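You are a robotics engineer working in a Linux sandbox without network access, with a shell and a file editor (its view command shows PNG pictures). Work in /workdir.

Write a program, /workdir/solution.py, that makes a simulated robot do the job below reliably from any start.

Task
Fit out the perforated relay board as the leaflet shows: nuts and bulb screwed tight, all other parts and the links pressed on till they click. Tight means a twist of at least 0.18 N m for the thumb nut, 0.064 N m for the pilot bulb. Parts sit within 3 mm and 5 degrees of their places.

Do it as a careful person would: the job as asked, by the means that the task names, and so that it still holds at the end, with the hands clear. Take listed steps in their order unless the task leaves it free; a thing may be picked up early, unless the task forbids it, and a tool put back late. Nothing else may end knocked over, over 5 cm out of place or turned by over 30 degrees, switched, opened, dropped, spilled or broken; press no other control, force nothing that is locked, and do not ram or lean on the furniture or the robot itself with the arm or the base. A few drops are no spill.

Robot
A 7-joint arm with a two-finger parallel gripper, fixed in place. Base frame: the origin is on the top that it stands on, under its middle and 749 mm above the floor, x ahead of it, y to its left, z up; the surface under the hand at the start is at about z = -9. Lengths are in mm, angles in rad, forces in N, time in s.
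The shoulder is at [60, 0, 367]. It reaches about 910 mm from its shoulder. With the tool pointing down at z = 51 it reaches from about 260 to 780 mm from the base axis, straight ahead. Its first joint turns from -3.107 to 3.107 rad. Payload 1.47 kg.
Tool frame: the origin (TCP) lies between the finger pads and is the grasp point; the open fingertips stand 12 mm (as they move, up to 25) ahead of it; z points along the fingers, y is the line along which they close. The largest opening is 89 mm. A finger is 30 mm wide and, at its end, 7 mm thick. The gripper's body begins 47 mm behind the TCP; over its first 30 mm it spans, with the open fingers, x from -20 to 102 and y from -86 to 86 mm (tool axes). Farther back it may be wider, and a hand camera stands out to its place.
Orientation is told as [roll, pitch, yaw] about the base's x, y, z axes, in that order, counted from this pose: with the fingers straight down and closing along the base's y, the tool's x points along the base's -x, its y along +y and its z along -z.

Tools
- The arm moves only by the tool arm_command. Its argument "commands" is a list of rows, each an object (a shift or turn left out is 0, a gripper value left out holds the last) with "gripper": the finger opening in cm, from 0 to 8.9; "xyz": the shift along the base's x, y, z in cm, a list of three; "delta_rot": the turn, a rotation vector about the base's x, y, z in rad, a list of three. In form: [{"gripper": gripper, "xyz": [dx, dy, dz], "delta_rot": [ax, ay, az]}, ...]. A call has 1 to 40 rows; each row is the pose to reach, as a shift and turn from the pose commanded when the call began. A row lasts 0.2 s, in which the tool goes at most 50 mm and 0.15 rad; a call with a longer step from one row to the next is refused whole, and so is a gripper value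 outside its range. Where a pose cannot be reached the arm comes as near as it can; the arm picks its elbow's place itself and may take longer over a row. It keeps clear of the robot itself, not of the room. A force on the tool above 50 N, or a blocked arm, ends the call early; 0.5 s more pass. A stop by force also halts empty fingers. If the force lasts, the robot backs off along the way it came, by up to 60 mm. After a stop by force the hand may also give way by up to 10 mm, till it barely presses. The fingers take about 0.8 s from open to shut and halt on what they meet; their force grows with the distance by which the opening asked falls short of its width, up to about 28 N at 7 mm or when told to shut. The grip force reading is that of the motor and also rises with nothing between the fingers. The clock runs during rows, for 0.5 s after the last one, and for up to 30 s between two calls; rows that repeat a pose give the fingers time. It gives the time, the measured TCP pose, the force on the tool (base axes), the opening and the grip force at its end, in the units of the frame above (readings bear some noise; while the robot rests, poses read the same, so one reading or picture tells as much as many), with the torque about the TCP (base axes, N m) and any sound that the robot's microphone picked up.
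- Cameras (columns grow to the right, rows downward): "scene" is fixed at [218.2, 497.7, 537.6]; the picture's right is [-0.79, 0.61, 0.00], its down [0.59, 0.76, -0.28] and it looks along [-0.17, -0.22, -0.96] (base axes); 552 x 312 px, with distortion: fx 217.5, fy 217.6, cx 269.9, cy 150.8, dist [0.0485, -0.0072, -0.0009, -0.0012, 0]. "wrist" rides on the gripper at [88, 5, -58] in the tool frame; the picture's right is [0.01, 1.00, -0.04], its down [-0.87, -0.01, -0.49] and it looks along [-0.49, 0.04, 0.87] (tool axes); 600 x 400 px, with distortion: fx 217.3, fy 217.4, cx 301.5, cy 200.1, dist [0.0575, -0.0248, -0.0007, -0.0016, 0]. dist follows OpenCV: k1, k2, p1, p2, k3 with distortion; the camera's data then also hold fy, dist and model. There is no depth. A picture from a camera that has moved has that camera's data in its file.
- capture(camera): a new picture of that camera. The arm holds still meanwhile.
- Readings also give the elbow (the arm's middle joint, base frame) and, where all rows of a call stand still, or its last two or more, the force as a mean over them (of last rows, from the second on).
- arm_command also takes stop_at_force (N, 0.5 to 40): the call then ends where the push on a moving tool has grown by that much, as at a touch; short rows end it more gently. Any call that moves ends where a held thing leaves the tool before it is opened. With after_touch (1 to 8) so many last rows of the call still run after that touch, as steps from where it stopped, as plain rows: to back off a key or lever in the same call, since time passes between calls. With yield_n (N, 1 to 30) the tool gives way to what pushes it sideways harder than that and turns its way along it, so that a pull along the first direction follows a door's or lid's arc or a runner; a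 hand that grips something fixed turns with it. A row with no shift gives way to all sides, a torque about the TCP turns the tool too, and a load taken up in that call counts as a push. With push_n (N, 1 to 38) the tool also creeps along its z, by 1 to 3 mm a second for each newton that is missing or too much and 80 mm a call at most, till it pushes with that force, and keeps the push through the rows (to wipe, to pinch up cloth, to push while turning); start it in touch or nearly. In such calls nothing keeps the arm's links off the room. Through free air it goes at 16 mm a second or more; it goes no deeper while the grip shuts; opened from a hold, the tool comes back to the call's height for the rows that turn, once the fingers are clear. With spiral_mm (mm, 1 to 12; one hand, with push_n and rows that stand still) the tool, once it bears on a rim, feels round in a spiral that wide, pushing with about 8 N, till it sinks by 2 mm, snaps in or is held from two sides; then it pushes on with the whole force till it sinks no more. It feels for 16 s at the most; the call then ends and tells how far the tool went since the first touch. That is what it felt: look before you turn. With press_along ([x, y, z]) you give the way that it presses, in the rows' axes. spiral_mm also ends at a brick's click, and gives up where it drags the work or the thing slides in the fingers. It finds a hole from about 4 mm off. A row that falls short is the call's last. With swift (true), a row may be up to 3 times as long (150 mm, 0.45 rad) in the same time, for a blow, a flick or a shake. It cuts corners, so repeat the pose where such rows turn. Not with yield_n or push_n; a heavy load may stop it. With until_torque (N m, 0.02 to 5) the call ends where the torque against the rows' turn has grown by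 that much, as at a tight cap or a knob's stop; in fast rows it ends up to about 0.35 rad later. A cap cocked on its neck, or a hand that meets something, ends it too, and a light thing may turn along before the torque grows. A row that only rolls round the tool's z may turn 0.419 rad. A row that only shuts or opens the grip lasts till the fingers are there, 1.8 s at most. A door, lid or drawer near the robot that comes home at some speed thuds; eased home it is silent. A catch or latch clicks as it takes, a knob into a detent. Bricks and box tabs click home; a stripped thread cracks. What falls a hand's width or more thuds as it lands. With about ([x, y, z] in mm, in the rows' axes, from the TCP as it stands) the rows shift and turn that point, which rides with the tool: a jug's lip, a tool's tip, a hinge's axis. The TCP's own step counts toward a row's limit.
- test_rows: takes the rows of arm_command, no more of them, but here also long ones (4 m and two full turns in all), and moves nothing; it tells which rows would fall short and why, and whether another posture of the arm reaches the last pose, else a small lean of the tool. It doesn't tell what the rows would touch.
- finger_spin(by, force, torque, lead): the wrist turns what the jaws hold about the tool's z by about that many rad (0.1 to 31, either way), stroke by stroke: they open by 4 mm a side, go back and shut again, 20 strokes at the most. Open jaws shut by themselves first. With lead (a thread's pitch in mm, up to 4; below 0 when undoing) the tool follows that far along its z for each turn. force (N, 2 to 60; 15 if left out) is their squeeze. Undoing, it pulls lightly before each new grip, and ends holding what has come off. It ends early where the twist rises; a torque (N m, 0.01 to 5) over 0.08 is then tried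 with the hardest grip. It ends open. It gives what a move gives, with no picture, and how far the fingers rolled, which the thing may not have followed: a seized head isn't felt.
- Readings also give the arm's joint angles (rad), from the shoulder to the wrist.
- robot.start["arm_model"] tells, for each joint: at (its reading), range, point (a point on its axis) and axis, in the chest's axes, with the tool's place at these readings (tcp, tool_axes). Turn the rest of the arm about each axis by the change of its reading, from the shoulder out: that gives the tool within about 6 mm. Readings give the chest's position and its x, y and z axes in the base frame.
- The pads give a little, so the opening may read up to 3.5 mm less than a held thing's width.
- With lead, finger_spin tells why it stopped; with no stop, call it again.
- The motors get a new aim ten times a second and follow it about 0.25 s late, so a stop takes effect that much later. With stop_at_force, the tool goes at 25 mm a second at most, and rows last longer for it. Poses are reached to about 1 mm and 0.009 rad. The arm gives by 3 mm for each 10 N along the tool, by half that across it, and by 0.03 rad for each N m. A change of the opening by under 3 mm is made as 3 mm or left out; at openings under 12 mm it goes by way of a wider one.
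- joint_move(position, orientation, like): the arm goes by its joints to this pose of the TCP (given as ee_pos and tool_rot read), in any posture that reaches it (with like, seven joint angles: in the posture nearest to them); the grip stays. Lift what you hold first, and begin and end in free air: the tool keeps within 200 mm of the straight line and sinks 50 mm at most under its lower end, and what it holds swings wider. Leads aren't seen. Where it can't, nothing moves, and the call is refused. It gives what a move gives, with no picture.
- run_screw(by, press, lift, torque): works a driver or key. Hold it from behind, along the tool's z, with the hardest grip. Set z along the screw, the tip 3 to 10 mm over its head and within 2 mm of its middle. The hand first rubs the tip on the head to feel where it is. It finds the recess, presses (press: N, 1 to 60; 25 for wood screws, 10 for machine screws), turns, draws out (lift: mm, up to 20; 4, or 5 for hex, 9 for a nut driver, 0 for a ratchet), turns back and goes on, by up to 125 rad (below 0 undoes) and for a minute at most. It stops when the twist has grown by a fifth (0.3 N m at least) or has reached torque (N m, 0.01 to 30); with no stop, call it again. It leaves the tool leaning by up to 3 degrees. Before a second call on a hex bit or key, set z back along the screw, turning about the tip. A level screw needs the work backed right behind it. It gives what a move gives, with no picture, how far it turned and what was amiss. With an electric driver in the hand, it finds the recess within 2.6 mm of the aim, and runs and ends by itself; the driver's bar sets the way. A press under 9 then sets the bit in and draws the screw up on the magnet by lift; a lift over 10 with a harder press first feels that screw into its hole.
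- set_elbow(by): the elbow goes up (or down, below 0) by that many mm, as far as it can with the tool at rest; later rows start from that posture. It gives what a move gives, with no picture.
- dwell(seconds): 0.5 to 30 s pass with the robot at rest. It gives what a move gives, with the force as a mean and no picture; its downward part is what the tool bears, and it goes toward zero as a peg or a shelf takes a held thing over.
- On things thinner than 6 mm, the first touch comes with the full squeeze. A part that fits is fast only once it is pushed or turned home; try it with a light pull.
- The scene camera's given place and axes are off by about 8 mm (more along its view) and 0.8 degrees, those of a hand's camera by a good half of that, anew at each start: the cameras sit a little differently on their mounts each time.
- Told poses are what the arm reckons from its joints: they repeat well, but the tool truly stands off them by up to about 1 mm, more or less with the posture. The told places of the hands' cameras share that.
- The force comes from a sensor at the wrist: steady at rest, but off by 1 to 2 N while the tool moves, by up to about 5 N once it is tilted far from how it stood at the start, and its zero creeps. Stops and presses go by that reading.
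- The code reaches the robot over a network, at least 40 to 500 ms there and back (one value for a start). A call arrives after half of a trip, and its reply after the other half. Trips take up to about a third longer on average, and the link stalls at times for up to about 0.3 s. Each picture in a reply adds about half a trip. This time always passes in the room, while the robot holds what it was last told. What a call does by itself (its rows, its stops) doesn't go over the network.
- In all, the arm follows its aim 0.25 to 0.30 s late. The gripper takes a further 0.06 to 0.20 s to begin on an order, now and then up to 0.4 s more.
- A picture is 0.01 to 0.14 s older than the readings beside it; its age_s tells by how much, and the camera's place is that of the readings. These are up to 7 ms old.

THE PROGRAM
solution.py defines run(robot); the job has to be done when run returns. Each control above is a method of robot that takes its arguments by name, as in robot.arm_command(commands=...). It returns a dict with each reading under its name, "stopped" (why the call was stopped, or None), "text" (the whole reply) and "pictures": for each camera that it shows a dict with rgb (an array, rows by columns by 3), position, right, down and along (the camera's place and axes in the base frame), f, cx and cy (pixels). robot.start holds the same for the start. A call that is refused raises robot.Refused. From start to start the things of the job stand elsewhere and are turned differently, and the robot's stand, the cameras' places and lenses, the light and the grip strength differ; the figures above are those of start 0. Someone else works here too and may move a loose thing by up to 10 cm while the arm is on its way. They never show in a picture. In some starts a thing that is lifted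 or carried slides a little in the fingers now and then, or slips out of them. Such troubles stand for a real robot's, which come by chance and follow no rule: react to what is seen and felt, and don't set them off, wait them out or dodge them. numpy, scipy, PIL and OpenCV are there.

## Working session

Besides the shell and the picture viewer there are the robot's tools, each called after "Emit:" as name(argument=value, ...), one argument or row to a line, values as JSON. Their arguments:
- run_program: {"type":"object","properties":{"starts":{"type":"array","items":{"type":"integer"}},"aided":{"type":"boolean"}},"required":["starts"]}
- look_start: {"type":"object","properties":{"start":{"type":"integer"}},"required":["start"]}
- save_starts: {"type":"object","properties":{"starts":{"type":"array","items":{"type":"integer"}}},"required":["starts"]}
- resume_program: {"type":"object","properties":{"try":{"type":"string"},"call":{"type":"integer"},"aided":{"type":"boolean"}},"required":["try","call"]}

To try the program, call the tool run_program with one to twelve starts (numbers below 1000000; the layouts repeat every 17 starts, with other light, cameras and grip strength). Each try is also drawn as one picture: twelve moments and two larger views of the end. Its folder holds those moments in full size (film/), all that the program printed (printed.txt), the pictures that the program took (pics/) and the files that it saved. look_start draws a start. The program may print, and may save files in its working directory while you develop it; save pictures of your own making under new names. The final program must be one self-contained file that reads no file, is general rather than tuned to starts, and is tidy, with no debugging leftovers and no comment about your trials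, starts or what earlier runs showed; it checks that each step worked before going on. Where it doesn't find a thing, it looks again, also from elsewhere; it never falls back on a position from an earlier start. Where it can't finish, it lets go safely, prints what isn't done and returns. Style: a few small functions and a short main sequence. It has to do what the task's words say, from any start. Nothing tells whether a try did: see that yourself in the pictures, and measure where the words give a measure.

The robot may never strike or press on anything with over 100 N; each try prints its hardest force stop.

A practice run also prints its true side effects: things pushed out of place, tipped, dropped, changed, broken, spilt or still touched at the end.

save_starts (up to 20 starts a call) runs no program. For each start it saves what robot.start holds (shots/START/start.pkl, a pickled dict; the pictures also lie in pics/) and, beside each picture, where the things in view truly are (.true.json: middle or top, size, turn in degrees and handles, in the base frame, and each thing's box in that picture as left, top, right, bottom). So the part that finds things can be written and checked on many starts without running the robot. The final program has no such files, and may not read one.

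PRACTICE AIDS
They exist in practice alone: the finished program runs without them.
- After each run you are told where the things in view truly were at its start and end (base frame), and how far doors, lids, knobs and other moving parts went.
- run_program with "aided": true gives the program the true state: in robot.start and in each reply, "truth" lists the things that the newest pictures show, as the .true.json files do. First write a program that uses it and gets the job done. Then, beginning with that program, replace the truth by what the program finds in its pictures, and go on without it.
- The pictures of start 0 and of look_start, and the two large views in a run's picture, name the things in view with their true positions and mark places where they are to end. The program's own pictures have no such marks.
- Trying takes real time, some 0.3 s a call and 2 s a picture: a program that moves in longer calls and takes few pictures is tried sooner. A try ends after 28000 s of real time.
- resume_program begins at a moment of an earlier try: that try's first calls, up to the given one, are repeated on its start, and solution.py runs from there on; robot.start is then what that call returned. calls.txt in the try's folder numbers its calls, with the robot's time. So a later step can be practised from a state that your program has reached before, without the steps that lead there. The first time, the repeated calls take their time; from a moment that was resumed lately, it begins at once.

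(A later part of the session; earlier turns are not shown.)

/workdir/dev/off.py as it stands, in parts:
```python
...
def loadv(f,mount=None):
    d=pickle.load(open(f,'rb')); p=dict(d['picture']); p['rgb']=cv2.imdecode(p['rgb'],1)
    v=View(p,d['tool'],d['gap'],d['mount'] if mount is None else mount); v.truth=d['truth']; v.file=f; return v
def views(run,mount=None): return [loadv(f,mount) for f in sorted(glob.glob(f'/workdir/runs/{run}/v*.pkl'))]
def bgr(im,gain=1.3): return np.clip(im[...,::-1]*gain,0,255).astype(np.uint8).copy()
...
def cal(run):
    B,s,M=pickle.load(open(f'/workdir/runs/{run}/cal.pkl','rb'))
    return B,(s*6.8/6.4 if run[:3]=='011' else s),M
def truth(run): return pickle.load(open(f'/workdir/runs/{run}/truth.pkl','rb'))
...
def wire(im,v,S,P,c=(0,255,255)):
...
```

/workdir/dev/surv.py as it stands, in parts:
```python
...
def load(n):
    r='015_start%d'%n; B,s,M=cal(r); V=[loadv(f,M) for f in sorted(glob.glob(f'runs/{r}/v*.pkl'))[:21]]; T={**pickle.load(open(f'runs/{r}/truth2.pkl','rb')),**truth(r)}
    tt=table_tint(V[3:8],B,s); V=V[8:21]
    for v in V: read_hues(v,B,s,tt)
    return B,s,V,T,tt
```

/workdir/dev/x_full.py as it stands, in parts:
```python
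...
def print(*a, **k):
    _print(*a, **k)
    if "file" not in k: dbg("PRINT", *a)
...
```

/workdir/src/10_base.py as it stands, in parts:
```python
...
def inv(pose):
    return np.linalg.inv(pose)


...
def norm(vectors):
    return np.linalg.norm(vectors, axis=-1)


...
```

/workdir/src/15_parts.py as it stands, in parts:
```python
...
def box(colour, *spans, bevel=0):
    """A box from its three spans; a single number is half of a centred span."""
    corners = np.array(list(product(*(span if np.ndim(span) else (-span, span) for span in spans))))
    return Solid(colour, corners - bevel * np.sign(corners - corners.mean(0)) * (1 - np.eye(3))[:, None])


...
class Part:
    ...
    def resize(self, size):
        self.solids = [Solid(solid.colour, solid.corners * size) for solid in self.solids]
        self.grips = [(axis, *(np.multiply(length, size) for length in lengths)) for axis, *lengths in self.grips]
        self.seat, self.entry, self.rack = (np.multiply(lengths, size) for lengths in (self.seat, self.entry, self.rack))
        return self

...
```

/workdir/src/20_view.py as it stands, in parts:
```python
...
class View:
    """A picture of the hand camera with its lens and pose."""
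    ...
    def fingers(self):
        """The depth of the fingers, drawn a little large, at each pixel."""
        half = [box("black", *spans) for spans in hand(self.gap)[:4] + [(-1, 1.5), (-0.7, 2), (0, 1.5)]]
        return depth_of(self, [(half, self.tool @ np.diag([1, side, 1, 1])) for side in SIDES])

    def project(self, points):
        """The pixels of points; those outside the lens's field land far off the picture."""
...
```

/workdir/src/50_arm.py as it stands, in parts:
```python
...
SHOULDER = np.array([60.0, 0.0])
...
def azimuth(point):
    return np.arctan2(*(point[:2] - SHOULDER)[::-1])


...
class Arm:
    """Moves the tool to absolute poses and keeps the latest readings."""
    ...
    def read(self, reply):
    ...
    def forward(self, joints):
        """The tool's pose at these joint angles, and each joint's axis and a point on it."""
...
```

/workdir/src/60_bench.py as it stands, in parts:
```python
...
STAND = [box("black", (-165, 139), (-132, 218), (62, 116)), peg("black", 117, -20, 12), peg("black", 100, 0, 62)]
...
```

```bash
cd /workdir && for n in 34 35 41 45 46 49; do echo == $n; tail -3 runs/016_start$n/log.txt | cut -c1-420; done
```

```text
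== 34
26 43 64.3 arm_com n16 [-185. 1.1 87.4] [0.36 0.14 1.59] g-1 -> [18.4 319.1 119.4] [0.002 0.347 -0.387] F [0.3 0.5 -0.1] [-0.06 0.05 0.03] g 0.0 22.8 J [0.8 -0.0 0.9 2.8 1.1 0.4 -2.1] |  | mean force: [0.11, 0.6, -0.07]
27 capture 
28 46 67.8 arm_com n21 [-2. 47.9 0.1] [ 0. 0. -2.09] g-1 -> [18.5 347.0 119.2] [-0.007 0.349 -1.608] F [0.3 0.9 0.3] [-0.14 0.03 0.0] g 0.0 22.6 J [2.1 0.2 -0.2 2.5 2.5 -0.1 -2.1] | stopped in row 13: the arm was blocked (arm near the robot's body); the commanded pose is now the measured one | out of reach, approached as far as the arm can: row 13 (row 13: the arm would meet the robot's body; short by 3.0 mm and 0.12
== 35
31 54 76.2 set_elb by=150 -> [172.9 412.4 126.9] [0.004 0.345 -2.597] F [-0.4 0.2 0.2] [-0.04 -0.04 -0.02] g 0.0 17.8 J [3.1 -1.6 -1.6 2.5 -1.9 1.7 1.8] |  | out of reach, approached as far as the arm can: row 1
32 capture 
33 57 79.8 arm_com n18 [-30.1 118.9 0.1] [0.01 0. 1.86] g-1 -> [153.5 493.3 127.4] [-0.007 0.349 -1.318] F [-0.6 -0.2 0.2] [0.01 -0.09 -0.03] g 0.0 18.5 J [3.1 -1.9 -1.5 2.3 -1.9 1.5 0.3] |  | out of reach, approached as far as the arm can: row 12 (row 12: joint 1 at its end (1 is at the shoulder); short by 7.0 mm and 0.087 rad)
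== 41
47 78 111.2 set_elb by=150 -> [314.1 241.3 122.6] [0.0 0.347 2.867] F [0.3 -0.8 -0.3] [0.1 0.04 0.03] g 0.0 21.6 J [3.1 -1.2 -1.8 2.4 1.5 -1.5 -0.5] |  | out of reach, approached as far as the arm can: row 1
48 capture 
49 80 113.6 arm_com n19 [-154.6 -445.5 0.5] [-0. -0. 0.27] g-1 -> [279.2 107.2 123.5] [0.0 0.353 -3.054] F [0.1 -0.5 -0.6] [0.06 -0.01 0.03] g 0.0 21.6 J [2.5 -1.0 -1.6 3.0 1.3 -1.3 -0.7] |  | out of reach, approached as far as the arm can: row 7 (row 7: the arm would meet the robot's body; short by 23.0 mm and 0.052 rad)
== 45
42 71 104.0 set_elb by=150 -> [277.6 65.8 123.2] [0.002 0.349 -1.737] F [0.0 -0.1 -0.1] [0.02 0.0 -0.01] g 0.0 23.1 J [2.2 -0.2 -2.5 2.7 -2.5 -0.4 0.8] |  | out of reach, approached as far as the arm can: row 1
43 capture 
44 74 108.4 arm_com n18 [-140.6 147.9 45.3] [ 0. 0. -1.29] g-1 -> [175.0 210.4 168.4] [-0.002 0.349 -2.786] F [-0.3 -0.2 -0.3] [0.02 -0.05 -0.01] g 0.0 23.0 J [-0.1 -0.7 1.1 2.8 -2.2 -0.5 3.0] |  | out of reach, approached as far as the arm can: row 14 (row 14: the arm would meet the robot's body; short by 8.0 mm and 0.052 rad)
== 46
43 69 98.9 arm_com n21 [-54.8 -29.8 0.3] [-0. -0. 1.99] g-1 -> [466.7 221.4 124.4] [0.005 0.347 -1.636] F [-0.1 0.0 -0.7] [0.05 -0.04 0.0] g 0.0 18.3 J [-2.3 -0.3 2.7 2.3 1.0 0.5 -1.9] |  | mean force: [-0.13, -0.02, -0.61]
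44 capture 
45 72 102.1 arm_com n16 [-160.4 124.6 -0.1] [ 0. 0. -1.56] g-1 -> [333.3 325.0 124.9] [0.002 0.347 -2.943] F [0.6 0.0 0.3] [-0.01 0.07 0.0] g 0.0 18.1 J [-1.0 -0.5 2.1 2.6 0.9 0.2 0.2] |  | out of reach, approached as far as the arm can: row 12 (row 12: the arm would meet the robot's body; short by 17.0 mm and 0.122 rad)
== 49
41 67 96.0 arm_com n18 [-21.6 -18. 0.2] [-0. -0. 1.95] g-1 -> [359.6 596.6 122.0] [0.002 0.349 -1.068] F [0.3 0.1 1.1] [-0.07 0.02 0.01] g 0.0 22.5 J [-1.9 -0.8 2.9 1.5 0.7 0.8 -1.5] |  | mean force: [0.07, 0.23, 1.1]
42 capture 
43 69 99.0 arm_com n16 [-203.4 42.5 -0.3] [ 0. 0. -1.63] g-1 -> [232.8 623.2 121.6] [0.002 0.346 -2.086] F [-0.1 0.1 0.8] [-0.06 0.04 0.01] g 0.0 22.5 J [-1.2 -0.9 2.5 1.8 0.8 0.5 -0.3] |  | out of reach, approached as far as the arm can: row 9 (row 9: the arm would meet the robot's body; short by 9.0 mm and 0.07 rad)
```

```bash
cd /workdir && for n in 35 46; do echo == $n; grep -v capture runs/016_start$n/log.txt | sed -E 's/F \[[^]]*\] \[[^]]*\] g [^J]*//; s/mean force.*//' | cut -c1-220; done
```

```text
== 35
1 1 1.1 arm_com n2 [ 0. 0. 11.5] [0. 0. 0.] g-1 -> [337.7 328.5 350.5] [0.0 0.0 0.0] J [0.7 -0.1 0.1 2.1 0.0 1.2 -2.3] |  | 
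2 3 5.8 arm_com n20 [ -6. -48.8 -0.2] [ 0. -0. -2.34] g0.0 -> [331.3 280.1 349.8] [0.002 0.002 -2.342] J [0.5 -0.3 0.3 2.3 0.1 1.2 -0.1] |  | 
4 5 8.9 arm_com n10 [ 118.4 -279.9 0.1] [ 0. 0. -0.8] g0.0 -> [449.8 -0.7 349.2] [-0.002 0.0 3.142] J [0.1 -0.3 -0.1 2.3 -0.0 1.2 0.0] |  | 
6 8 11.9 arm_com n10 [-118.2 -279.6 0.2] [-0. 0. -0.8] g0.0 -> [331.6 -279.6 349.7] [-0.002 0.0 2.346] J [-0.3 -0.3 -0.4 2.3 -0.1 1.2 0.1] |  | 
8 12 17.5 arm_com n20 [ -50.9 540.8 -191.8] [-0.41 -0.2 -0.61] g0.0 -> [280.9 260.9 158.4] [-0.002 0.45 1.721] J [-0.1 0.3 1.1 2.4 -0.6 1.1 2.9] |  | 
9 13 18.6 set_elb by=150 -> [280.7 261.1 158.4] [-0.002 0.45 1.721] J [0.0 0.3 1.0 2.4 -0.6 1.1 2.9] |  | out of reach, approached as far as the arm can: row 1
11 16 22.8 arm_com n15 [-43.1 -29. -73.4] [0.34 0.34 1.22] g0.0 -> [237.8 232.0 84.8] [0.003 0.004 2.96] J [0.2 0.1 0.7 2.9 -0.4 0.2 1.4] |  | 
13 18 26.3 arm_com n12 [ 77.3 -25.4 36.4] [-0.06 0.25 0.86] g0.0 -> [315.4 206.6 121.0] [0.003 -0.249 -2.461] J [-0.0 0.2 0.7 2.5 -0.2 0.7 0.1] |  | 
15 21 30.1 arm_com n14 [ -7.7 -91. 36.9] [ 0.69 -0.24 1.05] g0.0 -> [307.6 115.1 158.0] [0.004 0.45 -1.359] J [0.2 -0.3 -0.0 2.9 0.8 0.7 -2.2] |  | 
17 24 33.6 arm_com n12 [ 38.9 28.4 -73.1] [-0.38 -0.26 0.77] g0.0 -> [346.0 144.5 85.4] [0.002 -0.005 -0.581] J [0.3 0.1 0.2 2.8 -0.1 0.2 -2.0] |  | 
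19 27 39.3 arm_com n23 [ 12.7 15.4 -25.1] [ 0. 0. -2.07] g-1 -> [359.1 159.7 59.8] [-0.002 -0.004 -2.649] J [0.4 0.3 0.1 2.7 -0.2 0.2 0.1] |  | 
20 30 44.5 arm_com n40 [ 0. 0. -40.] [-0. 0. 0.] g-1 stop_at_force=4 -> [359.0 160.0 39.6] [-0.002 -0.004 -2.649] J [0.4 0.4 0.1 2.7 -0.2 0.1 0.1] | stopped in row 23: the force on the tool changed by as much as was aske
21 32 47.2 arm_com n10 [-108.8 87.6 20.4] [ 0. -0. 0.42] g-1 -> [250.2 247.0 59.9] [0.004 0.002 -2.227] J [0.6 0.3 0.2 2.8 -0.5 0.1 0.3] |  | 
22 35 52.4 arm_com n40 [ 0. 0. -40.] [ 0. -0. 0.] g-1 stop_at_force=4 -> [250.8 247.3 39.7] [0.004 0.002 -2.227] J [0.7 0.3 0.1 2.7 -0.5 0.1 0.4] | stopped in row 22: the force on the tool changed by as much as was asked
   # size 1.055470297703609 f 182.0
23 41 59.5 arm_com n20 [-194.4 -0.6 102.3] [0.39 0.09 1.75] g-1 -> [55.5 246.8 141.8] [-0.005 0.349 -0.461] J [1.2 -0.4 0.4 3.0 1.0 0.6 -2.1] |  | 
25 44 63.1 arm_com n21 [-13. 1.8 0.1] [ 0. -0. -2.14] g-1 -> [53.3 246.5 142.0] [-0.002 0.349 -0.822] J [2.1 -0.6 -1.2 3.2 -0.9 0.3 -0.5] |  | out of reach, approached as far as the arm can: row 5 (row 5: the arm would m
27 47 66.1 arm_com n9 [151.8 77.8 -15. ] [ 0. -0. -0.14] g-1 -> [205.8 324.6 127.1] [-0.007 0.353 -0.958] J [2.6 -0.5 -1.8 2.7 -0.7 0.3 -0.8] |  | 
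28 48 68.3 set_elb by=150 -> [205.5 324.9 127.1] [-0.007 0.354 -0.958] J [3.0 -0.1 -1.9 2.7 0.7 0.3 -1.8] |  | out of reach, approached as far as the arm can: row 1
30 53 75.0 arm_com n21 [-37.6 100.8 -0.1] [-0.01 -0.01 -1.87] g-1 -> [172.9 412.5 127.0] [0.002 0.342 -2.599] J [3.1 -1.7 -1.6 2.5 -2.0 1.8 1.8] |  | out of reach, approached as far as the arm can: row 17 (row 17: joint 
31 54 76.2 set_elb by=150 -> [172.9 412.4 126.9] [0.004 0.345 -2.597] J [3.1 -1.6 -1.6 2.5 -1.9 1.7 1.8] |  | out of reach, approached as far as the arm can: row 1
33 57 79.8 arm_com n18 [-30.1 118.9 0.1] [0.01 0. 1.86] g-1 -> [153.5 493.3 127.4] [-0.007 0.349 -1.318] J [3.1 -1.9 -1.5 2.3 -1.9 1.5 0.3] |  | out of reach, approached as far as the arm can: row 12 (row 12: joint 1 at 
== 46
1 1 1.0 arm_com n2 [ 0. 0. 26.9] [0. 0. 0.] g-1 -> [362.8 -316.7 350.7] [0.0 0.0 0.0] J [-0.9 -0.1 0.0 2.1 0.0 1.2 2.3] |  | 
2 3 5.5 arm_com n20 [-31.1 37.1 -0.4] [-0. 0. 2.34] g0.0 -> [332.1 -280.0 349.9] [-0.002 0.004 2.342] J [-0.6 -0.3 -0.2 2.3 -0.0 1.2 0.0] |  | 
4 6 8.3 arm_com n10 [118.2 279.8 0. ] [-0. 0. 0.8] g0.0 -> [450.1 -0.1 349.7] [0.002 -0.003 -3.14] J [-0.3 -0.3 0.2 2.3 0.1 1.2 -0.1] |  | 
6 9 11.0 arm_com n10 [-118.3 279.8 0.1] [ 0. -0. 0.8] g0.0 -> [331.8 280.3 350.1] [0.002 -0.004 -2.344] J [0.1 -0.3 0.6 2.3 0.2 1.2 -0.2] |  | 
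8 13 17.7 arm_com n28 [ 39.6 -314.9 -191.9] [0.5 0.47 2.99] g0.0 -> [372.0 -35.0 157.9] [0.0 0.452 0.721] J [-1.8 -0.3 1.8 2.5 -0.0 0.9 2.5] |  | 
9 14 18.7 set_elb by=150 -> [371.8 -34.8 158.0] [0.0 0.45 0.722] J [-1.9 -0.2 2.0 2.5 -0.1 0.9 2.6] |  | out of reach, approached as far as the arm can: row 1
11 16 22.4 arm_com n15 [-21. 11.5 -73. ] [ 0.47 -0.11 1.22] g0.0 -> [351.3 -23.5 84.7] [-0.004 0.0 1.962] J [-1.5 0.4 1.2 2.8 -1.1 0.4 1.9] |  | 
12 17 23.5 set_elb by=150 -> [350.3 -23.5 84.5] [-0.004 0.002 1.962] J [-1.3 0.2 1.0 2.8 -0.8 0.3 1.6] |  | out of reach, approached as far as the arm can: row 1
14 20 26.9 arm_com n12 [ -6.1 -69.8 36.8] [0.17 0.19 0.86] g0.0 -> [344.7 -93.3 121.7] [0.002 -0.251 2.826] J [-1.8 0.5 1.4 2.6 -0.7 0.9 0.5] |  | 
15 21 28.1 set_elb by=150 -> [344.5 -93.4 121.7] [0.002 -0.251 2.826] J [-1.6 0.2 1.3 2.6 -0.4 0.7 0.3] |  | out of reach, approached as far as the arm can: row 1
17 24 31.8 arm_com n14 [-80.9 -42.8 36.4] [ 0.17 -0.72 1.05] g0.0 -> [263.3 -136.5 158.2] [0.004 0.447 -2.356] J [-1.0 -0.4 0.2 3.0 0.8 0.7 -2.3] |  | 
19 26 34.8 arm_com n11 [ 17.7 -8.4 -73.1] [-0.42 0.19 0.72] g0.0 -> [281.4 -144.5 85.3] [-0.003 -0.002 -1.62] J [-1.1 0.0 0.5 3.0 -0.1 0.2 -2.0] |  | 
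21 30 40.4 arm_com n23 [ 17.3 -10. -25.1] [-0. -0. -2.1] g-1 -> [298.6 -154.9 59.8] [0.004 0.003 2.564] J [-1.2 0.3 0.4 2.8 -0.9 0.1 0.7] |  | 
22 33 46.1 arm_com n40 [ 0. 0. -40.] [0. 0. 0.] g-1 stop_at_force=4 -> [298.6 -154.8 36.9] [0.004 0.003 2.564] J [-1.1 0.4 0.2 2.7 -1.2 0.1 0.9] | stopped in row 26: the force on the tool changed by as much as was asked;
23 35 49.5 arm_com n10 [ 69.6 121.6 23.1] [0. 0. 0.47] g-1 -> [367.9 -33.2 59.9] [0.0 -0.004 3.035] J [-2.4 -0.3 2.5 2.7 0.9 0.2 -0.7] |  | 
24 36 50.6 set_elb by=150 -> [367.8 -33.1 60.0] [0.0 -0.004 3.035] J [-2.7 -0.3 2.7 2.8 0.7 0.2 -0.5] |  | out of reach, approached as far as the arm can: row 1
25 39 56.3 arm_com n40 [ 0. 0. -40.] [ 0. -0. 0.] g-1 stop_at_force=4 -> [368.2 -33.0 36.9] [0.0 -0.004 3.035] J [-2.5 -0.5 2.6 2.7 1.2 0.2 -0.9] | stopped in row 26: the force on the tool changed by as much as was asked
   # size 0.9687441026614996 f 157.4
26 44 62.8 arm_com n19 [-88.9 158.3 87.4] [ 0.27 -0.29 1.7 ] g-1 -> [278.9 124.9 123.8] [-0.007 0.35 -1.533] J [-0.0 -0.3 0.5 3.0 1.2 0.5 -2.2] |  | 
28 48 68.2 arm_com n21 [48.8 31.6 0.2] [-0. -0. -2.14] g-1 -> [327.4 157.1 124.4] [-0.003 0.353 2.616] J [-1.6 -0.4 2.4 2.4 2.9 -0.4 -1.5] |  | 
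29 49 69.3 set_elb by=150 -> [327.7 157.4 124.4] [-0.003 0.351 2.616] J [-1.9 -0.3 2.8 2.5 2.5 -0.4 -1.1] |  | out of reach, approached as far as the arm can: row 1
31 52 73.3 arm_com n16 [ 126.7 -144.6 -0.1] [-0. 0. 1.58] g-1 -> [454.6 11.9 124.7] [0.0 0.349 -2.091] J [-2.2 -0.3 2.1 2.5 1.2 0.6 -2.1] |  | 
32 53 74.4 set_elb by=150 -> [454.8 12.1 124.5] [0.0 0.349 -2.091] J [-2.4 -0.2 2.4 2.6 1.1 0.5 -2.1] |  | out of reach, approached as far as the arm can: row 1
34 56 79.5 arm_com n21 [67.7 54.8 -0.2] [ 0. -0. -1.91] g-1 -> [521.8 67.5 124.5] [0.0 0.353 2.288] J [-1.6 -0.9 2.0 2.3 1.0 0.5 0.5] |  | 
35 58 81.5 set_elb by=150 -> [522.8 67.0 124.3] [0.002 0.354 2.285] J [-2.4 -0.3 2.6 2.4 -0.5 0.3 1.6] |  | out of reach, approached as far as the arm can: row 1
37 61 86.8 arm_com n21 [123.2 43.2 -0. ] [0. 0.01 2.02] g-1 -> [645.3 109.8 124.0] [0.002 0.351 -1.974] J [-2.8 -0.6 2.9 1.8 0.8 0.7 -1.7] |  | 
38 62 87.8 set_elb by=150 -> [645.3 109.8 124.0] [0.002 0.351 -1.974] J [-2.8 -0.6 2.9 1.8 0.8 0.7 -1.7] |  | out of reach, approached as far as the arm can: row 1
40 65 92.0 arm_com n17 [-124.2 140.7 0.3] [ 0. 0. -1.66] g-1 -> [521.1 251.4 124.8] [-0.003 0.351 2.644] J [-1.5 -0.9 2.1 2.1 0.9 0.6 0.5] |  | 
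41 66 93.8 set_elb by=150 -> [521.6 250.6 124.0] [-0.002 0.349 2.647] J [-2.0 -0.5 2.6 2.2 -0.1 0.4 1.3] |  | out of reach, approached as far as the arm can: row 1
43 69 98.9 arm_com n21 [-54.8 -29.8 0.3] [-0. -0. 1.99] g-1 -> [466.7 221.4 124.4] [0.005 0.347 -1.636] J [-2.3 -0.3 2.7 2.3 1.0 0.5 -1.9] |  | 
45 72 102.1 arm_com n16 [-160.4 124.6 -0.1] [ 0. 0. -1.56] g-1 -> [333.3 325.0 124.9] [0.002 0.347 -2.943] J [-1.0 -0.5 2.1 2.6 0.9 0.2 0.2] |  | out of reach, approached as far as the arm can: row 12 (row 12: the arm wo
```

```bash
cd /workdir && python3 -c "
import pickle
import glob
f=glob.glob('shots/*/start.pkl')[0]
d=pickle.load(open(f,'rb'))
print(d['arm_model']); print(d.keys())
"; cat dev/mock.py; cat tmp/t12.py
```

```text
{'at': [0.07487, 0.15935, 0.47316, 2.12773, -0.0939, 0.87424, -2.53858], 'range': [[-3.05433, 3.05433], [-2.02458, 2.05949], [-3.05433, 3.05433], [-0.05236, 3.15905], [-3.05433, 3.05433], [-1.65806, 3.10669], [-3.05433, 3.05433]], 'point': [[60.0, 0.0, 0.0], [60.0, 0.0, 0.0], [106.3, 3.5, 289.3], [150.6, 30.8, 281.9], [411.7, 202.0, 121.3], [411.7, 202.0, 121.3], [474.2, 245.2, 24.3]], 'axis': [[0.0, 0.0, 1.0], [-0.0749, 0.9972, 0.0], [0.1582, 0.0119, 0.9873], [-0.5154, 0.8539, 0.0723], [0.6313, 0.4354, -0.6418], [-0.5675, 0.8234, 0.0003], [-0.0003, 0.0002, -1.0]], 'slides': [False, False, False, False, False, False, False], 'tcp': [474.2, 245.2, -125.5], 'tool_axes': [[-1.0, -0.0005, 0.0003], [-0.0005, 1.0, 0.0002], [-0.0003, 0.0002, -1.0]]}
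dict_keys(['stopped', 'text', 'time_s', 'ee_pos', 'tool_rot', 'wrist_force', 'ft_torque', 'finger_gap', 'finger_force', 'joint angles', 'elbow', 'chest position', 'chest axes', 'pictures', 'arm_model'])
import pickle,sys,os,runpy,json,numpy as np
from scipy.spatial.transform import Rotation as Rot
class Robot:
    class Refused(Exception): pass
    def __init__(s,n):
        s.start=pickle.load(open(f'/workdir/shots/{n}/start.pkl','rb'))
        s.start['truth']=json.load(open(f'/workdir/shots/{n}/pics/000_scene.true.json'))['things']; s.r=dict(s.start)
    def arm_command(s,commands,**k):
        assert 1<=len(commands)<=40
        p=np.zeros(3);w=Rot.identity()
        for c in commands:
            q=np.array(c.get('xyz',[0,0,0]))*10;v=Rot.from_rotvec(c.get('delta_rot',[0,0,0]))
            assert np.linalg.norm(q-p)<=50 and (v*w.inv()).magnitude()<=.42,(q,p); p,w=q,v
            if 'gripper' in c: s.r['finger_gap']=c['gripper']*10
        json.dumps([commands,k])
        s.r['ee_pos']=np.round(s.r['ee_pos']+p,1).tolist(); s.r['tool_rot']=np.round((w*Rot.from_euler('xyz',s.r['tool_rot'])).as_euler('xyz'),3).tolist()
        return dict(s.r)
    def capture(s,camera): return dict(text='',stopped=None,pictures=s.start['pictures'],truth=s.start['truth'])
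    def test_rows(s,**k): return dict(text='every row is in reach',stopped=None)
    def __getattr__(s,n): return lambda **k: (json.dumps(k),dict(s.r))[1]
os.makedirs('/tmp/mock',exist_ok=True); os.chdir('/tmp/mock'); open('log.txt','w')
runpy.run_path('/workdir/solution.py')['run'](Robot(sys.argv[1] if len(sys.argv)>1 else 12)); print('mock ok')
# kinematic smoke test of the whole flow with perception stubbed
import pickle,os,numpy as np,sys,time
src=open('dev/mock.py').read().split("os.makedirs")[0]; exec(src)
os.makedirs('/tmp/mock',exist_ok=True); os.chdir('/tmp/mock'); open('log.txt','w')
exec(open('/workdir/solution.py').read())
n=int(sys.argv[1]); r='/workdir/runs/015_start%d/'%n; B,s,M=pickle.load(open(r+'cal.pkl','rb')); T=pickle.load(open(r+'truth.pkl','rb'))
rb=Robot(n%17); ac=rb.arm_command
def cmd(commands,**k):
    q=ac(commands,**k)
    if commands[-1].get('gripper')==0 and W: rb.r['finger_gap']=q['finger_gap']=W[-1].width-1
    q['text']='heard: snap' if 'push_n' in k else ''
    P=shift(*q['ee_pos']); P[:3,:3]=Rotation.from_euler('xyz',q['tool_rot']).as_matrix()@TOOL_ZERO[:3,:3]; j=arm.posture(P)
    if j is not None: rb.r['joint angles']=q['joint angles']=j.tolist()
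    return q
rb.arm_command=cmd; rb.finger_spin=lambda **k: dict(rb.r,stopped='twist'); W=[]
_wrap(G_,'pick',before=lambda b,h: W.append(h))
arm=Arm(rb); b=Bench(arm,B,s,np.array([0,-.2,-.5])); t0=time.time()
if len(sys.argv)>2: b.survey(); b.measure(b.parts[0]); b.seek(b.parts[3]); b.shows(b.look(),b.parts[3]); print(time.time()-t0)
read_hues=lambda *a:0
for p in b.parts:
    k=tn(p.name)+{'left nut':' 0','right nut':' 1'}.get(p.name,''); t=T[k]; p.pose=shift(*t['centre'][:2],b.table[2,3]+p.rack[3])@turn(z=np.radians(t['yaw']))@shift(y=-7.6*('relay' in k)); p.rack_pose=p.pose if p.rack[3] else None
Bench.measure=lambda self,p:(self.close_ups(p),True)[1]; Bench.shows=lambda *a:True
for p in b.parts: fit(b,p)
print(time.time()-t0,_N)
```

```bash
cd /workdir && grep -l joint_m runs/*/log.txt runs/*/calls.txt | head -40; cat dev/x_common.py | head -60; grep -B1 joint_m runs/015_start17/log.txt | cut -c1-330 | head -30
```

```text
runs/007_start10/log.txt
runs/007_start12/log.txt
runs/007_start15/log.txt
runs/010_start10/log.txt
runs/010_start12/log.txt
runs/010_start15/log.txt
runs/010_start3/log.txt
runs/011_start0/log.txt
runs/011_start1/log.txt
runs/011_start12/log.txt
runs/011_start2/log.txt
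runs/011_start3/log.txt
runs/011_start4/log.txt
runs/011_start5/log.txt
runs/011_start6/log.txt
runs/011_start7/log.txt
runs/011_start8/log.txt
runs/012_start12/log.txt
runs/013_start12/log.txt
runs/014_start12/log.txt
runs/015_start17/log.txt
runs/015_start18/log.txt
runs/015_start20/log.txt
runs/015_start24/log.txt
runs/015_start26/log.txt
runs/015_start27/log.txt
runs/015_start28/log.txt
runs/015_start30/log.txt
runs/015_start31/log.txt
runs/015_start32/log.txt
runs/015_start33/log.txt
runs/015_start9/log.txt
runs/006_start12/calls.txt
runs/007_start12/calls.txt
runs/007_start15/calls.txt
runs/010_start10/calls.txt
runs/010_start12/calls.txt
runs/010_start15/calls.txt
runs/010_start3/calls.txt
runs/011_start0/calls.txt
def tip(g): return np.sqrt(55**2-(g/2-9)**2)-29.9
# name: seat(x,y,z), axis (0: close along part x), width, tip height in part, travel of the fit, top, symmetry
XP = {"mounting rail": ((0,52,0),1,35,1.5,20,13.5,1),
 "thumb nut 0": ((-135,52,2),0,25,9,18,18,0), "thumb nut 1": ((135,52,2),0,25,9,18,18,0),
 "grey overload relay": ((-84,52,1),0,46,45,12,85,1), "blue overload relay": ((-14,52,1),0,46,45,12,85,1),
 "grey terminal block": ((40,52,1),1,48,20,12,44.5,2), "blue terminal block": ((70,52,1),1,48,20,12,44.5,2), "green terminal block": ((100,52,1),1,48,20,12,44.5,2),
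 "red dial cover": ((-97,63.5,82),0,16,4,7,11,0), "white dial cover": ((-27,63.5,82),0,16,4,7,11,0),
 "blue terminal link": ((-84,47,74),1,4,23,11,37,2), "yellow terminal link": ((-14,47,74),1,4,23,11,37,2),
 "red terminal link": ((-92,27.5,36),1,4,26,11,37,2), "green terminal link": ((-6,27.5,36),1,4,26,11,37,2),
 "fuse base": ((-118,-62,0),0,26,4,10,21,2), "safety breaker": ((-46,-62,0),0,33,6,10,35,1), "surface switch": ((30,-62,0),0,35,3,10,22,1),
 "batten lampholder": ((110,-62,0),0,46,2,10,32,2), "pilot bulb": ((110,-62,18),0,28,30,14,60,0), "fuse carrier": ((-118,-62,10),0,20,13,11,25,2)}
def tp(n):
    t = TRUTH[n]; return shift(*t["centre"][:2], t["foot_top_z"][0]) @ turn(z=np.radians(t["yaw"])) @ shift(y=-6.8 if "relay" in n else 0)
def show(n, B, s):
    P = inv(B) @ tp(n); dbg(n, "on board", P[:3, 3] / s, "yaw %.1f" % np.degrees(heading(P)), "tilt", TRUTH[n]["tilt"])
def peek(arm, c, h, d=60):
    arm.travel(shift(*c) @ turn(z=h) @ shift(25, 0, d) @ DOWN, c[2] + d); arm.look()
def fetch(arm, n, B, s, H):
    seat, ax, w, tz, run, top, sym = XP[n]
    S = B @ shift(z=-1.1) @ shift(*np.array(seat) * s)
    P = tp(n); best = None
    for a in (0, PI):
        for b in ((0,) if sym == 1 else (0, PI) if sym == 2 else np.arange(0, 2 * PI, PI / 6)):
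            G = shift(z=tz * s + tip(w * s)) @ turn(z=a + (PI / 2 if ax == 0 else 0)) @ DOWN
            js = [arm.posture(P @ turn(z=b) @ G), arm.posture(S @ G)]
            if js[0] is None or js[1] is None: continue
            c = js[0][6] ** 2 + js[1][6] ** 2
            if best is None or c < best[0]: best = c, G, b
    _, G, b = best
    arm.travel(shift(z=(top - tz) * s + 40) @ P @ turn(z=b) @ G, H, w * s + 14); arm.straighten(); arm.look()
    P = tp(n); T = P @ turn(z=b) @ G
    arm.move(shift(z=(top - tz) * s + 5) @ T, w * s + 14, rest=3)
    arm.move(T, step=5, rest=2, stop_at_force=8); arm.look()
    arm.rows([T], 0); arm.look()
    arm.move(shift(z=25) @ T, step=8); arm.move(shift(z=70) @ T, rest=2); arm.look()
    arm.travel(shift(z=(run + 6) * s) @ S @ G, H + tz * s); arm.straighten(); arm.look(); show(n, B, s)
    arm.move(shift(z=(run + 2) * s) @ S @ G, rest=2)
    return S @ G
6 10 12.5 arm_com n11 [-118.2 -279.6 0. ] [-0. 0. -0.8] g0.0 -> [331.1 -279.7 349.8] [0.0 -0.005 2.341] F [-0.3 0.0 0.0] [0.0 -0.04 0.0] g 0.0 22.5 J [0.1 -0.4 -0.8 2.3 -0.3 1.2 0.3] |  | mean force: [-0.36, -0.36, -0.09]
7 11 14.4 joint_m position=[ 331.1 -279.7 349.8] orientation=[ 0. -0. 2.34] like=[-0.8 -0.28 -0. 2.26 -0. 1.16 -0. ] -> [331.5 -279.8 349.4] [-0.002 -0.007 2.34] F [-0.3 -0.2 0.1] [0.02 -0.04 0.0] g 0.0 23.1 J [-0.8 -0.3 -0.0 2.3 -0.0 1.2 0.0] |  | 
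--
9 15 20.3 arm_com n19 [-139.7 590.4 -191.3] [-0.38 -0.26 -0.31] g-1 -> [191.6 311.0 158.7] [0.002 0.45 2.019] F [0.0 -0.1 0.1] [0.02 0.0 0.0] g 0.0 22.4 J [-0.6 -0.4 2.0 2.4 0.0 0.9 2.4] |  | mean force: [-0.17, 0.36, -0.06]
10 18 23.4 joint_m position=[191.6 311. 158.7] orientation=[0. 0.45 2.02] like=[ 1.45 0.13 -0.12 2.41 -0.32 0.98 2.68] -> [191.7 311.1 158.3] [0.002 0.449 2.016] F [-0.1 -0.1 0.4] [0.04 0.0 0.01] g 0.0 23.0 J [1.4 0.1 -0.1 2.4 -0.3 1.0 2.7] |  | 
--
16 25 33.6 arm_com n14 [ 19.4 -89.2 36.8] [ 0.73 -0.03 1.05] g-1 -> [259.5 180.0 157.9] [0.005 0.45 -1.056] F [-0.6 -0.1 -0.4] [0.04 -0.08 -0.04] g 0.0 23.1 J [1.3 -0.5 -1.0 3.0 0.1 0.5 -1.8] |  | mean force: [-0.58, -0.4, -0.39]
17 27 35.8 joint_m position=[259.5 180. 157.9] orientation=[ 0.01 0.45 -1.06] like=[ 0.33 -0.29 0.17 2.91 0.83 0.7 -2.29] -> [259.3 179.8 157.6] [0.0 0.45 -1.058] F [-0.7 0.0 -0.3] [0.01 -0.08 -0.04] g 0.0 22.2 J [0.3 -0.3 0.2 2.9 0.8 0.7 -2.3] |  | 
```

```bash
cd /workdir && cat > tmp/t13.py <<'E'
exec(open('dev/off.py').read())
seen=set()
for r in sorted(glob.glob('runs/015_*'))+sorted(glob.glob('runs/011_*'))+sorted(glob.glob('runs/010_*')):
    n=int(r.split('start')[1]); r=r[5:]
    if n%17 in seen: continue
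    try: B,s,M=cal(r); T=truth(r)
    except Exception as e: continue
    seen.add(n%17)
    a=sorted((azimuth(np.array(t['centre'])),norm(np.array(t['centre'][:2])-SHOULDER),k) for k,t in T.items())
    rr=sorted((x[1],x[0],x[2]) for x in a)
    print(n%17,n,'board az %.2f r %.0f'%(azimuth(B[:3,3]),norm(B[:2,3]-SHOULDER)),'robot in board',inv(B)[:2,3].round(),'| az %.2f..%.2f (%.0f %s)'%(a[0][0],*a[-1]),'| r %.0f (%.2f %s)..%.0f'%(*rr[0],rr[-1][0]))
E
python3 tmp/t13.py; ls runs/016_start34; ls runs/016_start34/film | head -30
```

```text
0 17 board az 0.98 r 291 robot in board [  92. -315.] | az -0.54..1.75 (515 blue terminal link) | r 152 (-0.54 thumb nut 1)..656
1 18 board az 0.65 r 300 robot in board [-120. -328.] | az -0.37..1.83 (356 blue terminal link) | r 269 (1.57 green terminal link)..625
3 20 board az 1.00 r 305 robot in board [ 109. -323.] | az -0.33..1.73 (531 blue terminal link) | r 217 (-0.19 thumb nut 0)..691
7 24 board az -0.78 r 276 robot in board [   8. -321.] | az -1.89..0.36 (382 blue terminal link) | r 181 (-1.89 thumb nut 1)..544
9 26 board az -0.14 r 262 robot in board [ -14. -321.] | az -1.43..1.01 (385 blue terminal link) | r 249 (-1.43 thumb nut 0)..564
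10 27 board az -0.85 r 406 robot in board [-314. -320.] | az -1.47..0.44 (294 fuse base) | r 178 (0.07 yellow terminal link)..728
11 28 board az -0.89 r 384 robot in board [-306. -294.] | az -1.36..0.58 (259 white dial cover) | r 154 (0.12 yellow terminal link)..780
13 30 board az -0.59 r 269 robot in board [ -94. -307.] | az -1.68..0.82 (396 red dial cover) | r 217 (0.49 green terminal link)..620
14 31 board az -0.08 r 261 robot in board [ -14. -321.] | az -1.27..1.06 (384 yellow terminal link) | r 293 (0.88 green terminal link)..536
15 32 board az 0.74 r 365 robot in board [ 288. -293.] | az -0.95..1.20 (655 blue terminal link) | r 129 (0.02 thumb nut 0)..742
16 33 board az -0.74 r 334 robot in board [-212. -316.] | az -1.48..0.65 (228 yellow terminal link) | r 178 (0.11 green terminal link)..715
12 12 board az -0.34 r 269 robot in board [  82. -316.] | az -1.58..0.62 (445 blue terminal link) | r 267 (-1.57 thumb nut 0)..623
2 2 board az -0.38 r 263 robot in board [-106. -302.] | az -1.53..1.04 (301 yellow terminal link) | r 212 (0.74 green terminal link)..616
4 4 board az -0.16 r 257 robot in board [ -95. -302.] | az -1.30..1.22 (379 fuse base) | r 227 (0.94 green terminal link)..601
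5 5 board az -0.94 r 366 robot in board [-281. -290.] | az -1.52..0.42 (168 yellow terminal link) | r 151 (-0.09 red terminal link)..697
6 6 board az -0.83 r 321 robot in board [-203. -302.] | az -1.50..0.61 (218 blue terminal link) | r 166 (0.09 green terminal link)..703
8 8 board az -0.36 r 313 robot in board [-194. -314.] | az -1.22..1.04 (251 blue terminal link) | r 187 (0.60 green terminal link)..685
calls.txt
film
film.png
log.txt
pics
printed.txt
solution.py
v0003.pkl
v0005.pkl
v0008.pkl
v0011.pkl
v0013.pkl
v0015.pkl
v0017.pkl
v0019.pkl
v0027.pkl
00_0s.png
01_6s.png
02_11s.png
03_19s.png
04_24s.png
05_32s.png
06_32s.png
07_41s.png
08_48s.png
09_59s.png
10_64s.png
11_68s.png
```

View /workdir/runs/016_start34/film.png

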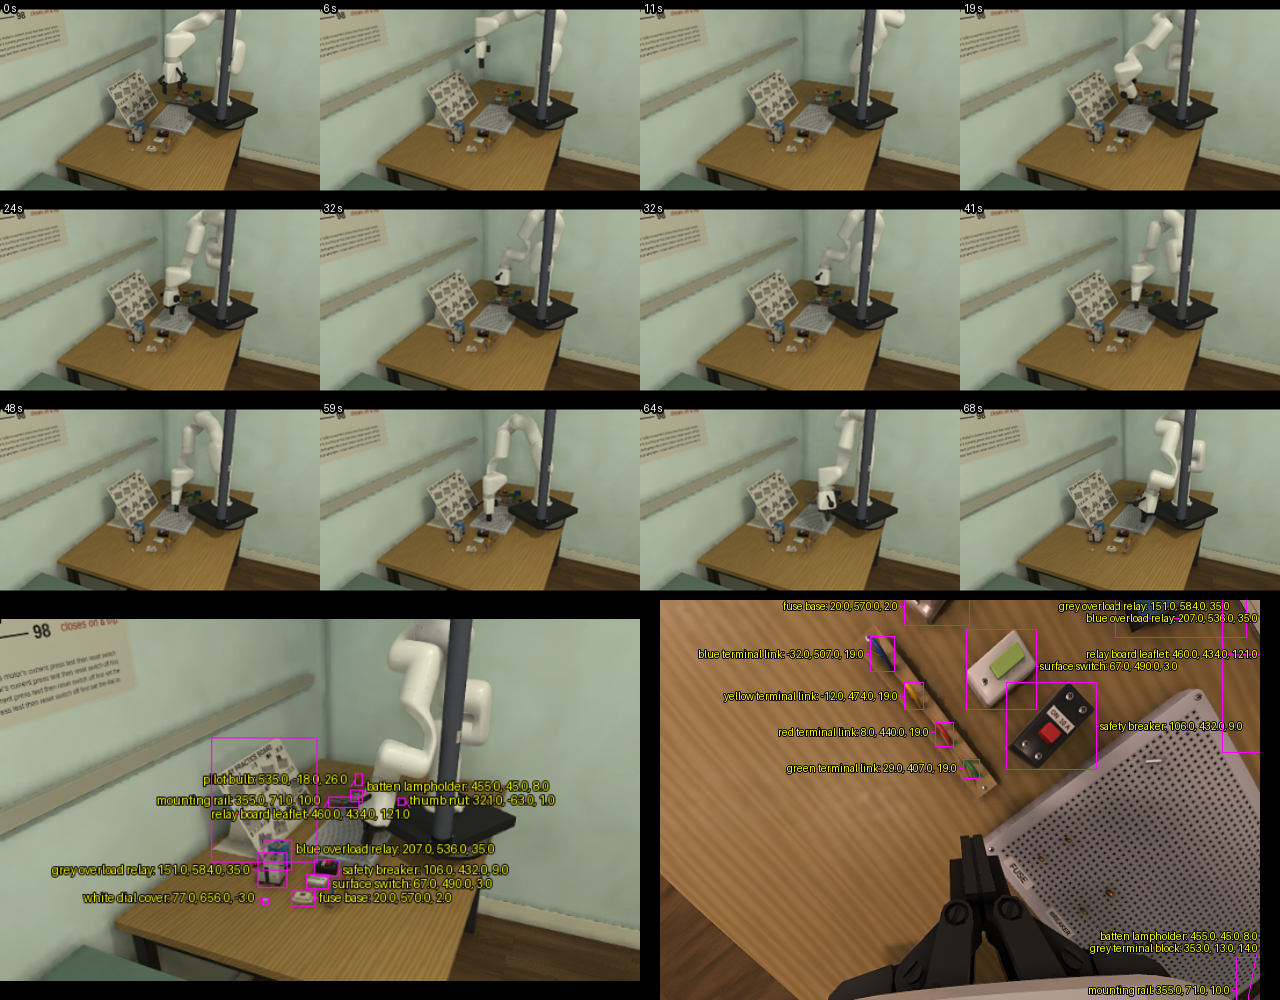

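```bash
cd /workdir && cat > tmp/t14.py <<'E'
exec(open('dev/off.py').read())
class R: start=pickle.load(open('shots/0/start.pkl','rb'))
arm=Arm(R)
for J in ([2.1,0.2,-0.2,2.5,2.5,-0.1,-2.1],[-1.0,-0.5,2.1,2.6,0.9,0.2,0.2],[-1.2,-0.9,2.5,1.8,0.8,0.5,-0.3],[2.1,-0.6,-1.2,3.2,-0.9,0.3,-0.5],[2.5,-1.0,-1.6,3.0,1.3,-1.3,-0.7],[-0.1,-0.7,1.1,2.8,-2.2,-0.5,3.0]):
    T,a,p=arm.forward(np.array(J)); print(J,'\n',p[[2,3,4,6]].round().tolist(),T[:3,3].round())
vs=views('016_start34')
ims=[]
for v in vs[:8]:
    im=bgr(v.rgb); wire(im,v,STAND+[box('black',(-28,28),(137,193),(116,900))],np.eye(4)); ims.append(im)
p=R.start['pictures']['scene']; v=View(p); im=bgr(v.rgb); wire(im,v,STAND+[box('black',(-28,28),(137,193),(116,500))],np.eye(4)); ims.append(cv2.resize(im,(600,400)))
cv2.imwrite('tmp/a.png',np.vstack([np.hstack(ims[i:i+3]) for i in (0,3,6)]))
E
python3 tmp/t14.py; grep -h "robot's body" runs/015_*/log.txt runs/011_*/log.txt | sed -E 's/F \[[^]]*\] \[[^]]*\] g [^J]*//' | cut -c1-250 | head
```

```text
[2.1, 0.2, -0.2, 2.5, 2.5, -0.1, -2.1] 
 [[30.0, 50.0, 654.0], [14.0, 99.0, 644.0], [-47.0, 308.0, 369.0], [13.0, 304.0, 261.0]] [  9. 359. 122.]
[-1.0, -0.5, 2.1, 2.6, 0.9, 0.2, 0.2] 
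 [[-16.0, 118.0, 624.0], [10.0, 162.0, 612.0], [194.0, 264.0, 330.0], [292.0, 289.0, 260.0]] [336. 294. 117.]
[-1.2, -0.9, 2.5, 1.8, 0.8, 0.5, -0.3] 
 [[-23.0, 214.0, 549.0], [-3.0, 250.0, 516.0], [130.0, 487.0, 295.0], [192.0, 559.0, 216.0]] [213. 584.  70.]
[2.1, -0.6, -1.2, 3.2, -0.9, 0.3, -0.5] 
 [[143.0, -143.0, 609.0], [178.0, -105.0, 620.0], [117.0, 106.0, 346.0], [73.0, 194.0, 272.0]] [ 33. 220. 130.]
[2.5, -1.0, -1.6, 3.0, 1.3, -1.3, -0.7] 
 [[257.0, -148.0, 526.0], [290.0, -106.0, 524.0], [145.0, 158.0, 344.0], [239.0, 113.0, 279.0]] [301. 117. 142.]
[-0.1, -0.7, 1.1, 2.8, -2.2, -0.5, 3.0] 
 [[-128.0, 19.0, 591.0], [-105.0, 64.0, 607.0], [167.0, 204.0, 435.0], [132.0, 208.0, 316.0]] [186. 233. 179.]
```

View /workdir/tmp/a.png

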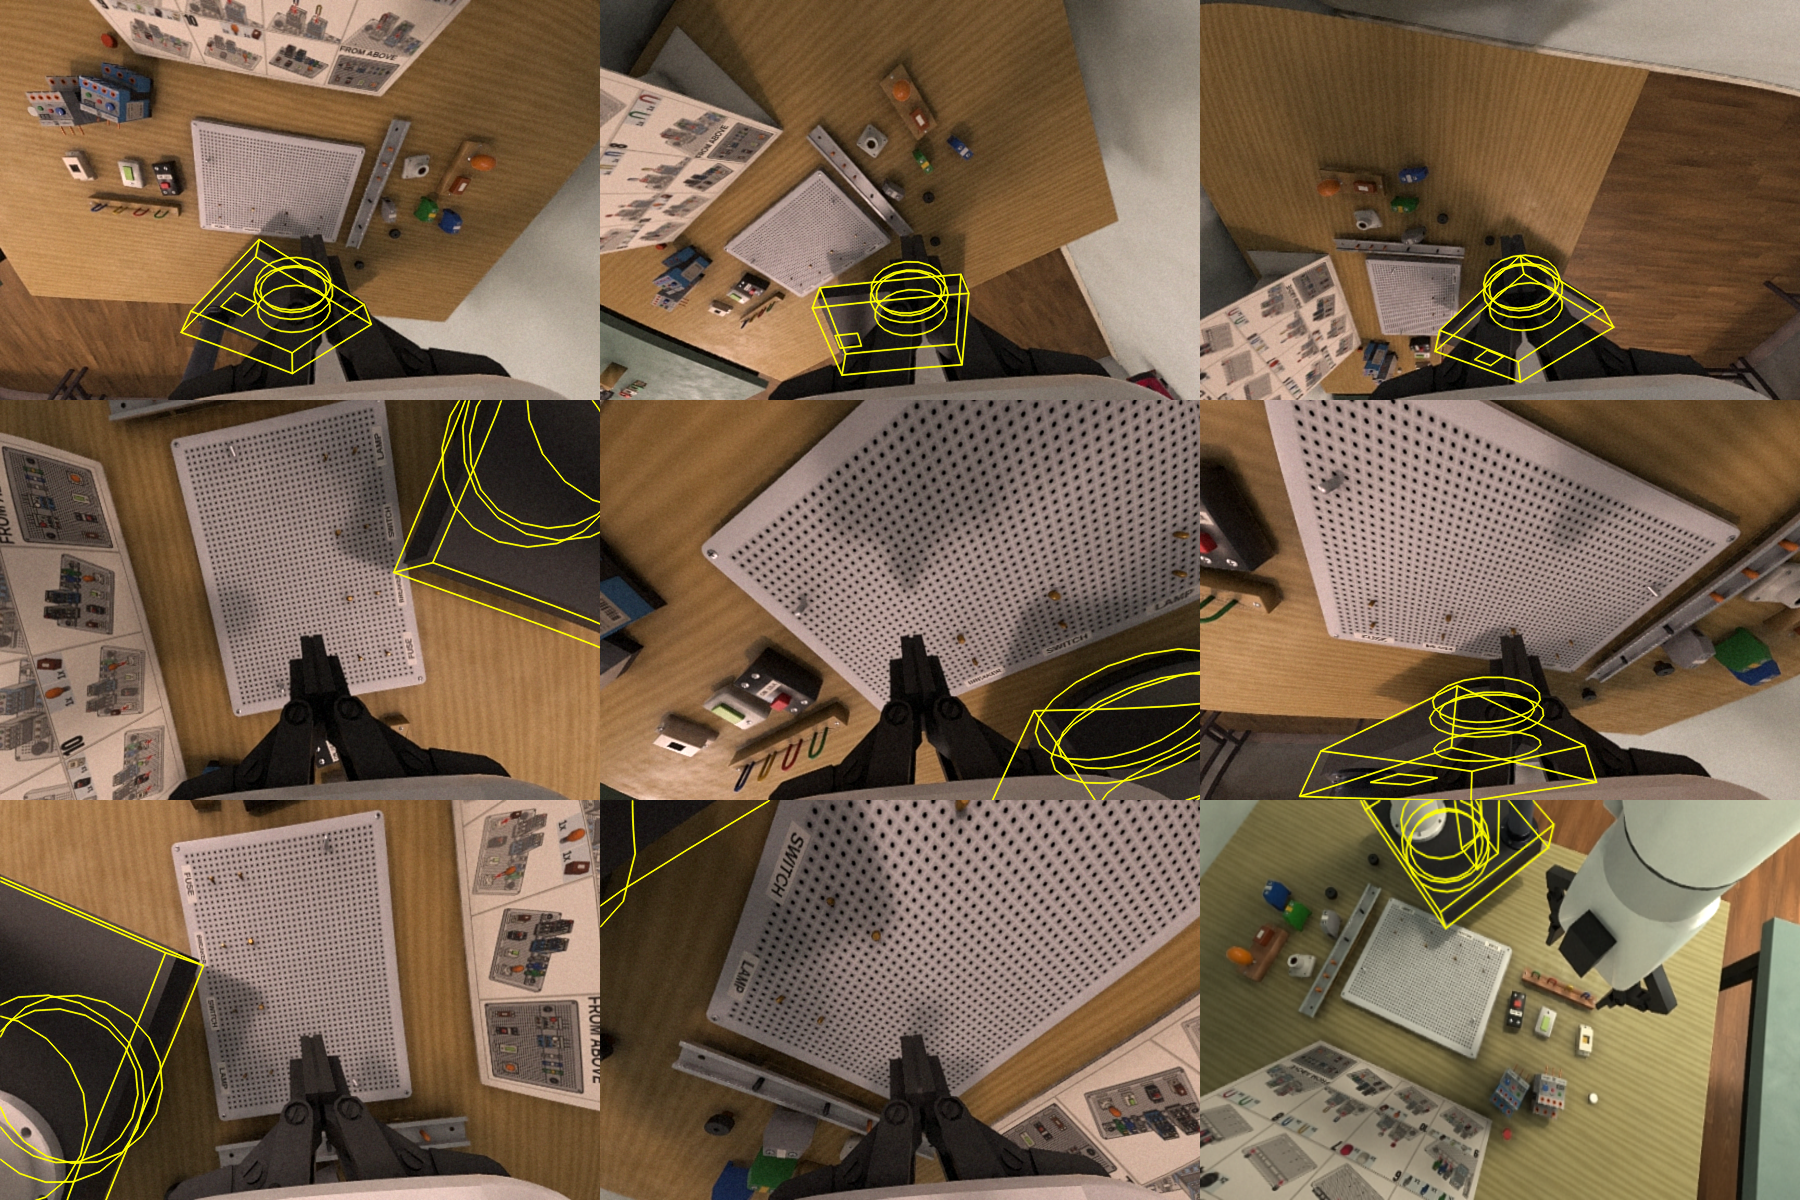

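```bash
cd /workdir && cat > tmp/t14.py <<'E'
exec(open('dev/off.py').read())
vs=views('016_start34',)+views('016_start35')+views('015_start17')+views('015_start18')+views('015_start20')
P=np.array([[-85,160,116],[-85,160,250.]])
out=[]
for v in vs:
    u=v.project(P)
    if (u>10).all() and (u<np.array(v.size)-10).all() and np.isinf(v.fingers[int(u[0,1]),int(u[0,0])]):
        out.append((norm(v.pose[:3,3]-P[0]),v))
out.sort(key=lambda x:x[0]); print([(round(d),v.file[-26:]) for d,v in out])
ims=[]
for d,v in out[:6]:
    im=bgr(v.rgb,2); wire(im,v,[box('black',(-85-28,-85+28),(160-28,160+28),(116,260))],np.eye(4)); ims.append(im)
cv2.imwrite('tmp/a.png',np.vstack([np.hstack(ims[i:i+3]) for i in (0,3)]))
E
python3 tmp/t14.py
```

```text
[(591, 'runs/015_start18/v0004.pkl'), (599, 'runs/016_start35/v0003.pkl'), (600, 'runs/015_start17/v0003.pkl')]Traceback (most recent call last):
  File "/workdir/tmp/t14.py", line 13, in <module>
    cv2.imwrite('tmp/a.png',np.vstack([np.hstack(ims[i:i+3]) for i in (0,3)]))
                                       ~~~~~~~~~^^^^^^^^^^^^
    return _nx.concatenate(arrs, 1, dtype=dtype, casting=casting)
           ~~~~~~~~~~~~~~~^^^^^^^^^^^^^^^^^^^^^^^^^^^^^^^^^^^^^^^
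ValueError: need at least one array to concatenate
```

```bash
cd /workdir && cat > tmp/t14.py <<'E'
exec(open('dev/off.py').read())
vs=[loadv(f) for f in ('runs/015_start18/v0004.pkl','runs/016_start35/v0003.pkl','runs/015_start17/v0003.pkl')]
vs+=[View(pickle.load(open(f'shots/{n}/start.pkl','rb'))['pictures']['scene']) for n in (0,1,3,9,15)]
ims=[]
for v in vs:
    im=bgr(v.rgb,2); u=v.project(np.array([-85,160,130.])).astype(int)
    for z in (116,180,240):
        for a in np.arange(0,6.28,.3):
            q=v.project(np.array([-85+28*np.cos(a),160+28*np.sin(a),z])); cv2.circle(im,tuple(q.round().astype(int).tolist()),0,(0,255,255))
    im=cv2.getRectSubPix(im,(100,100),tuple(u.astype(float).tolist())); ims.append(cv2.resize(im,None,fx=3.5,fy=3.5,interpolation=cv2.INTER_CUBIC))
cv2.imwrite('tmp/a.png',np.vstack([np.hstack(ims[i:i+4]) for i in (0,4)]))
E
python3 tmp/t14.py
```

```text
(no output)
```

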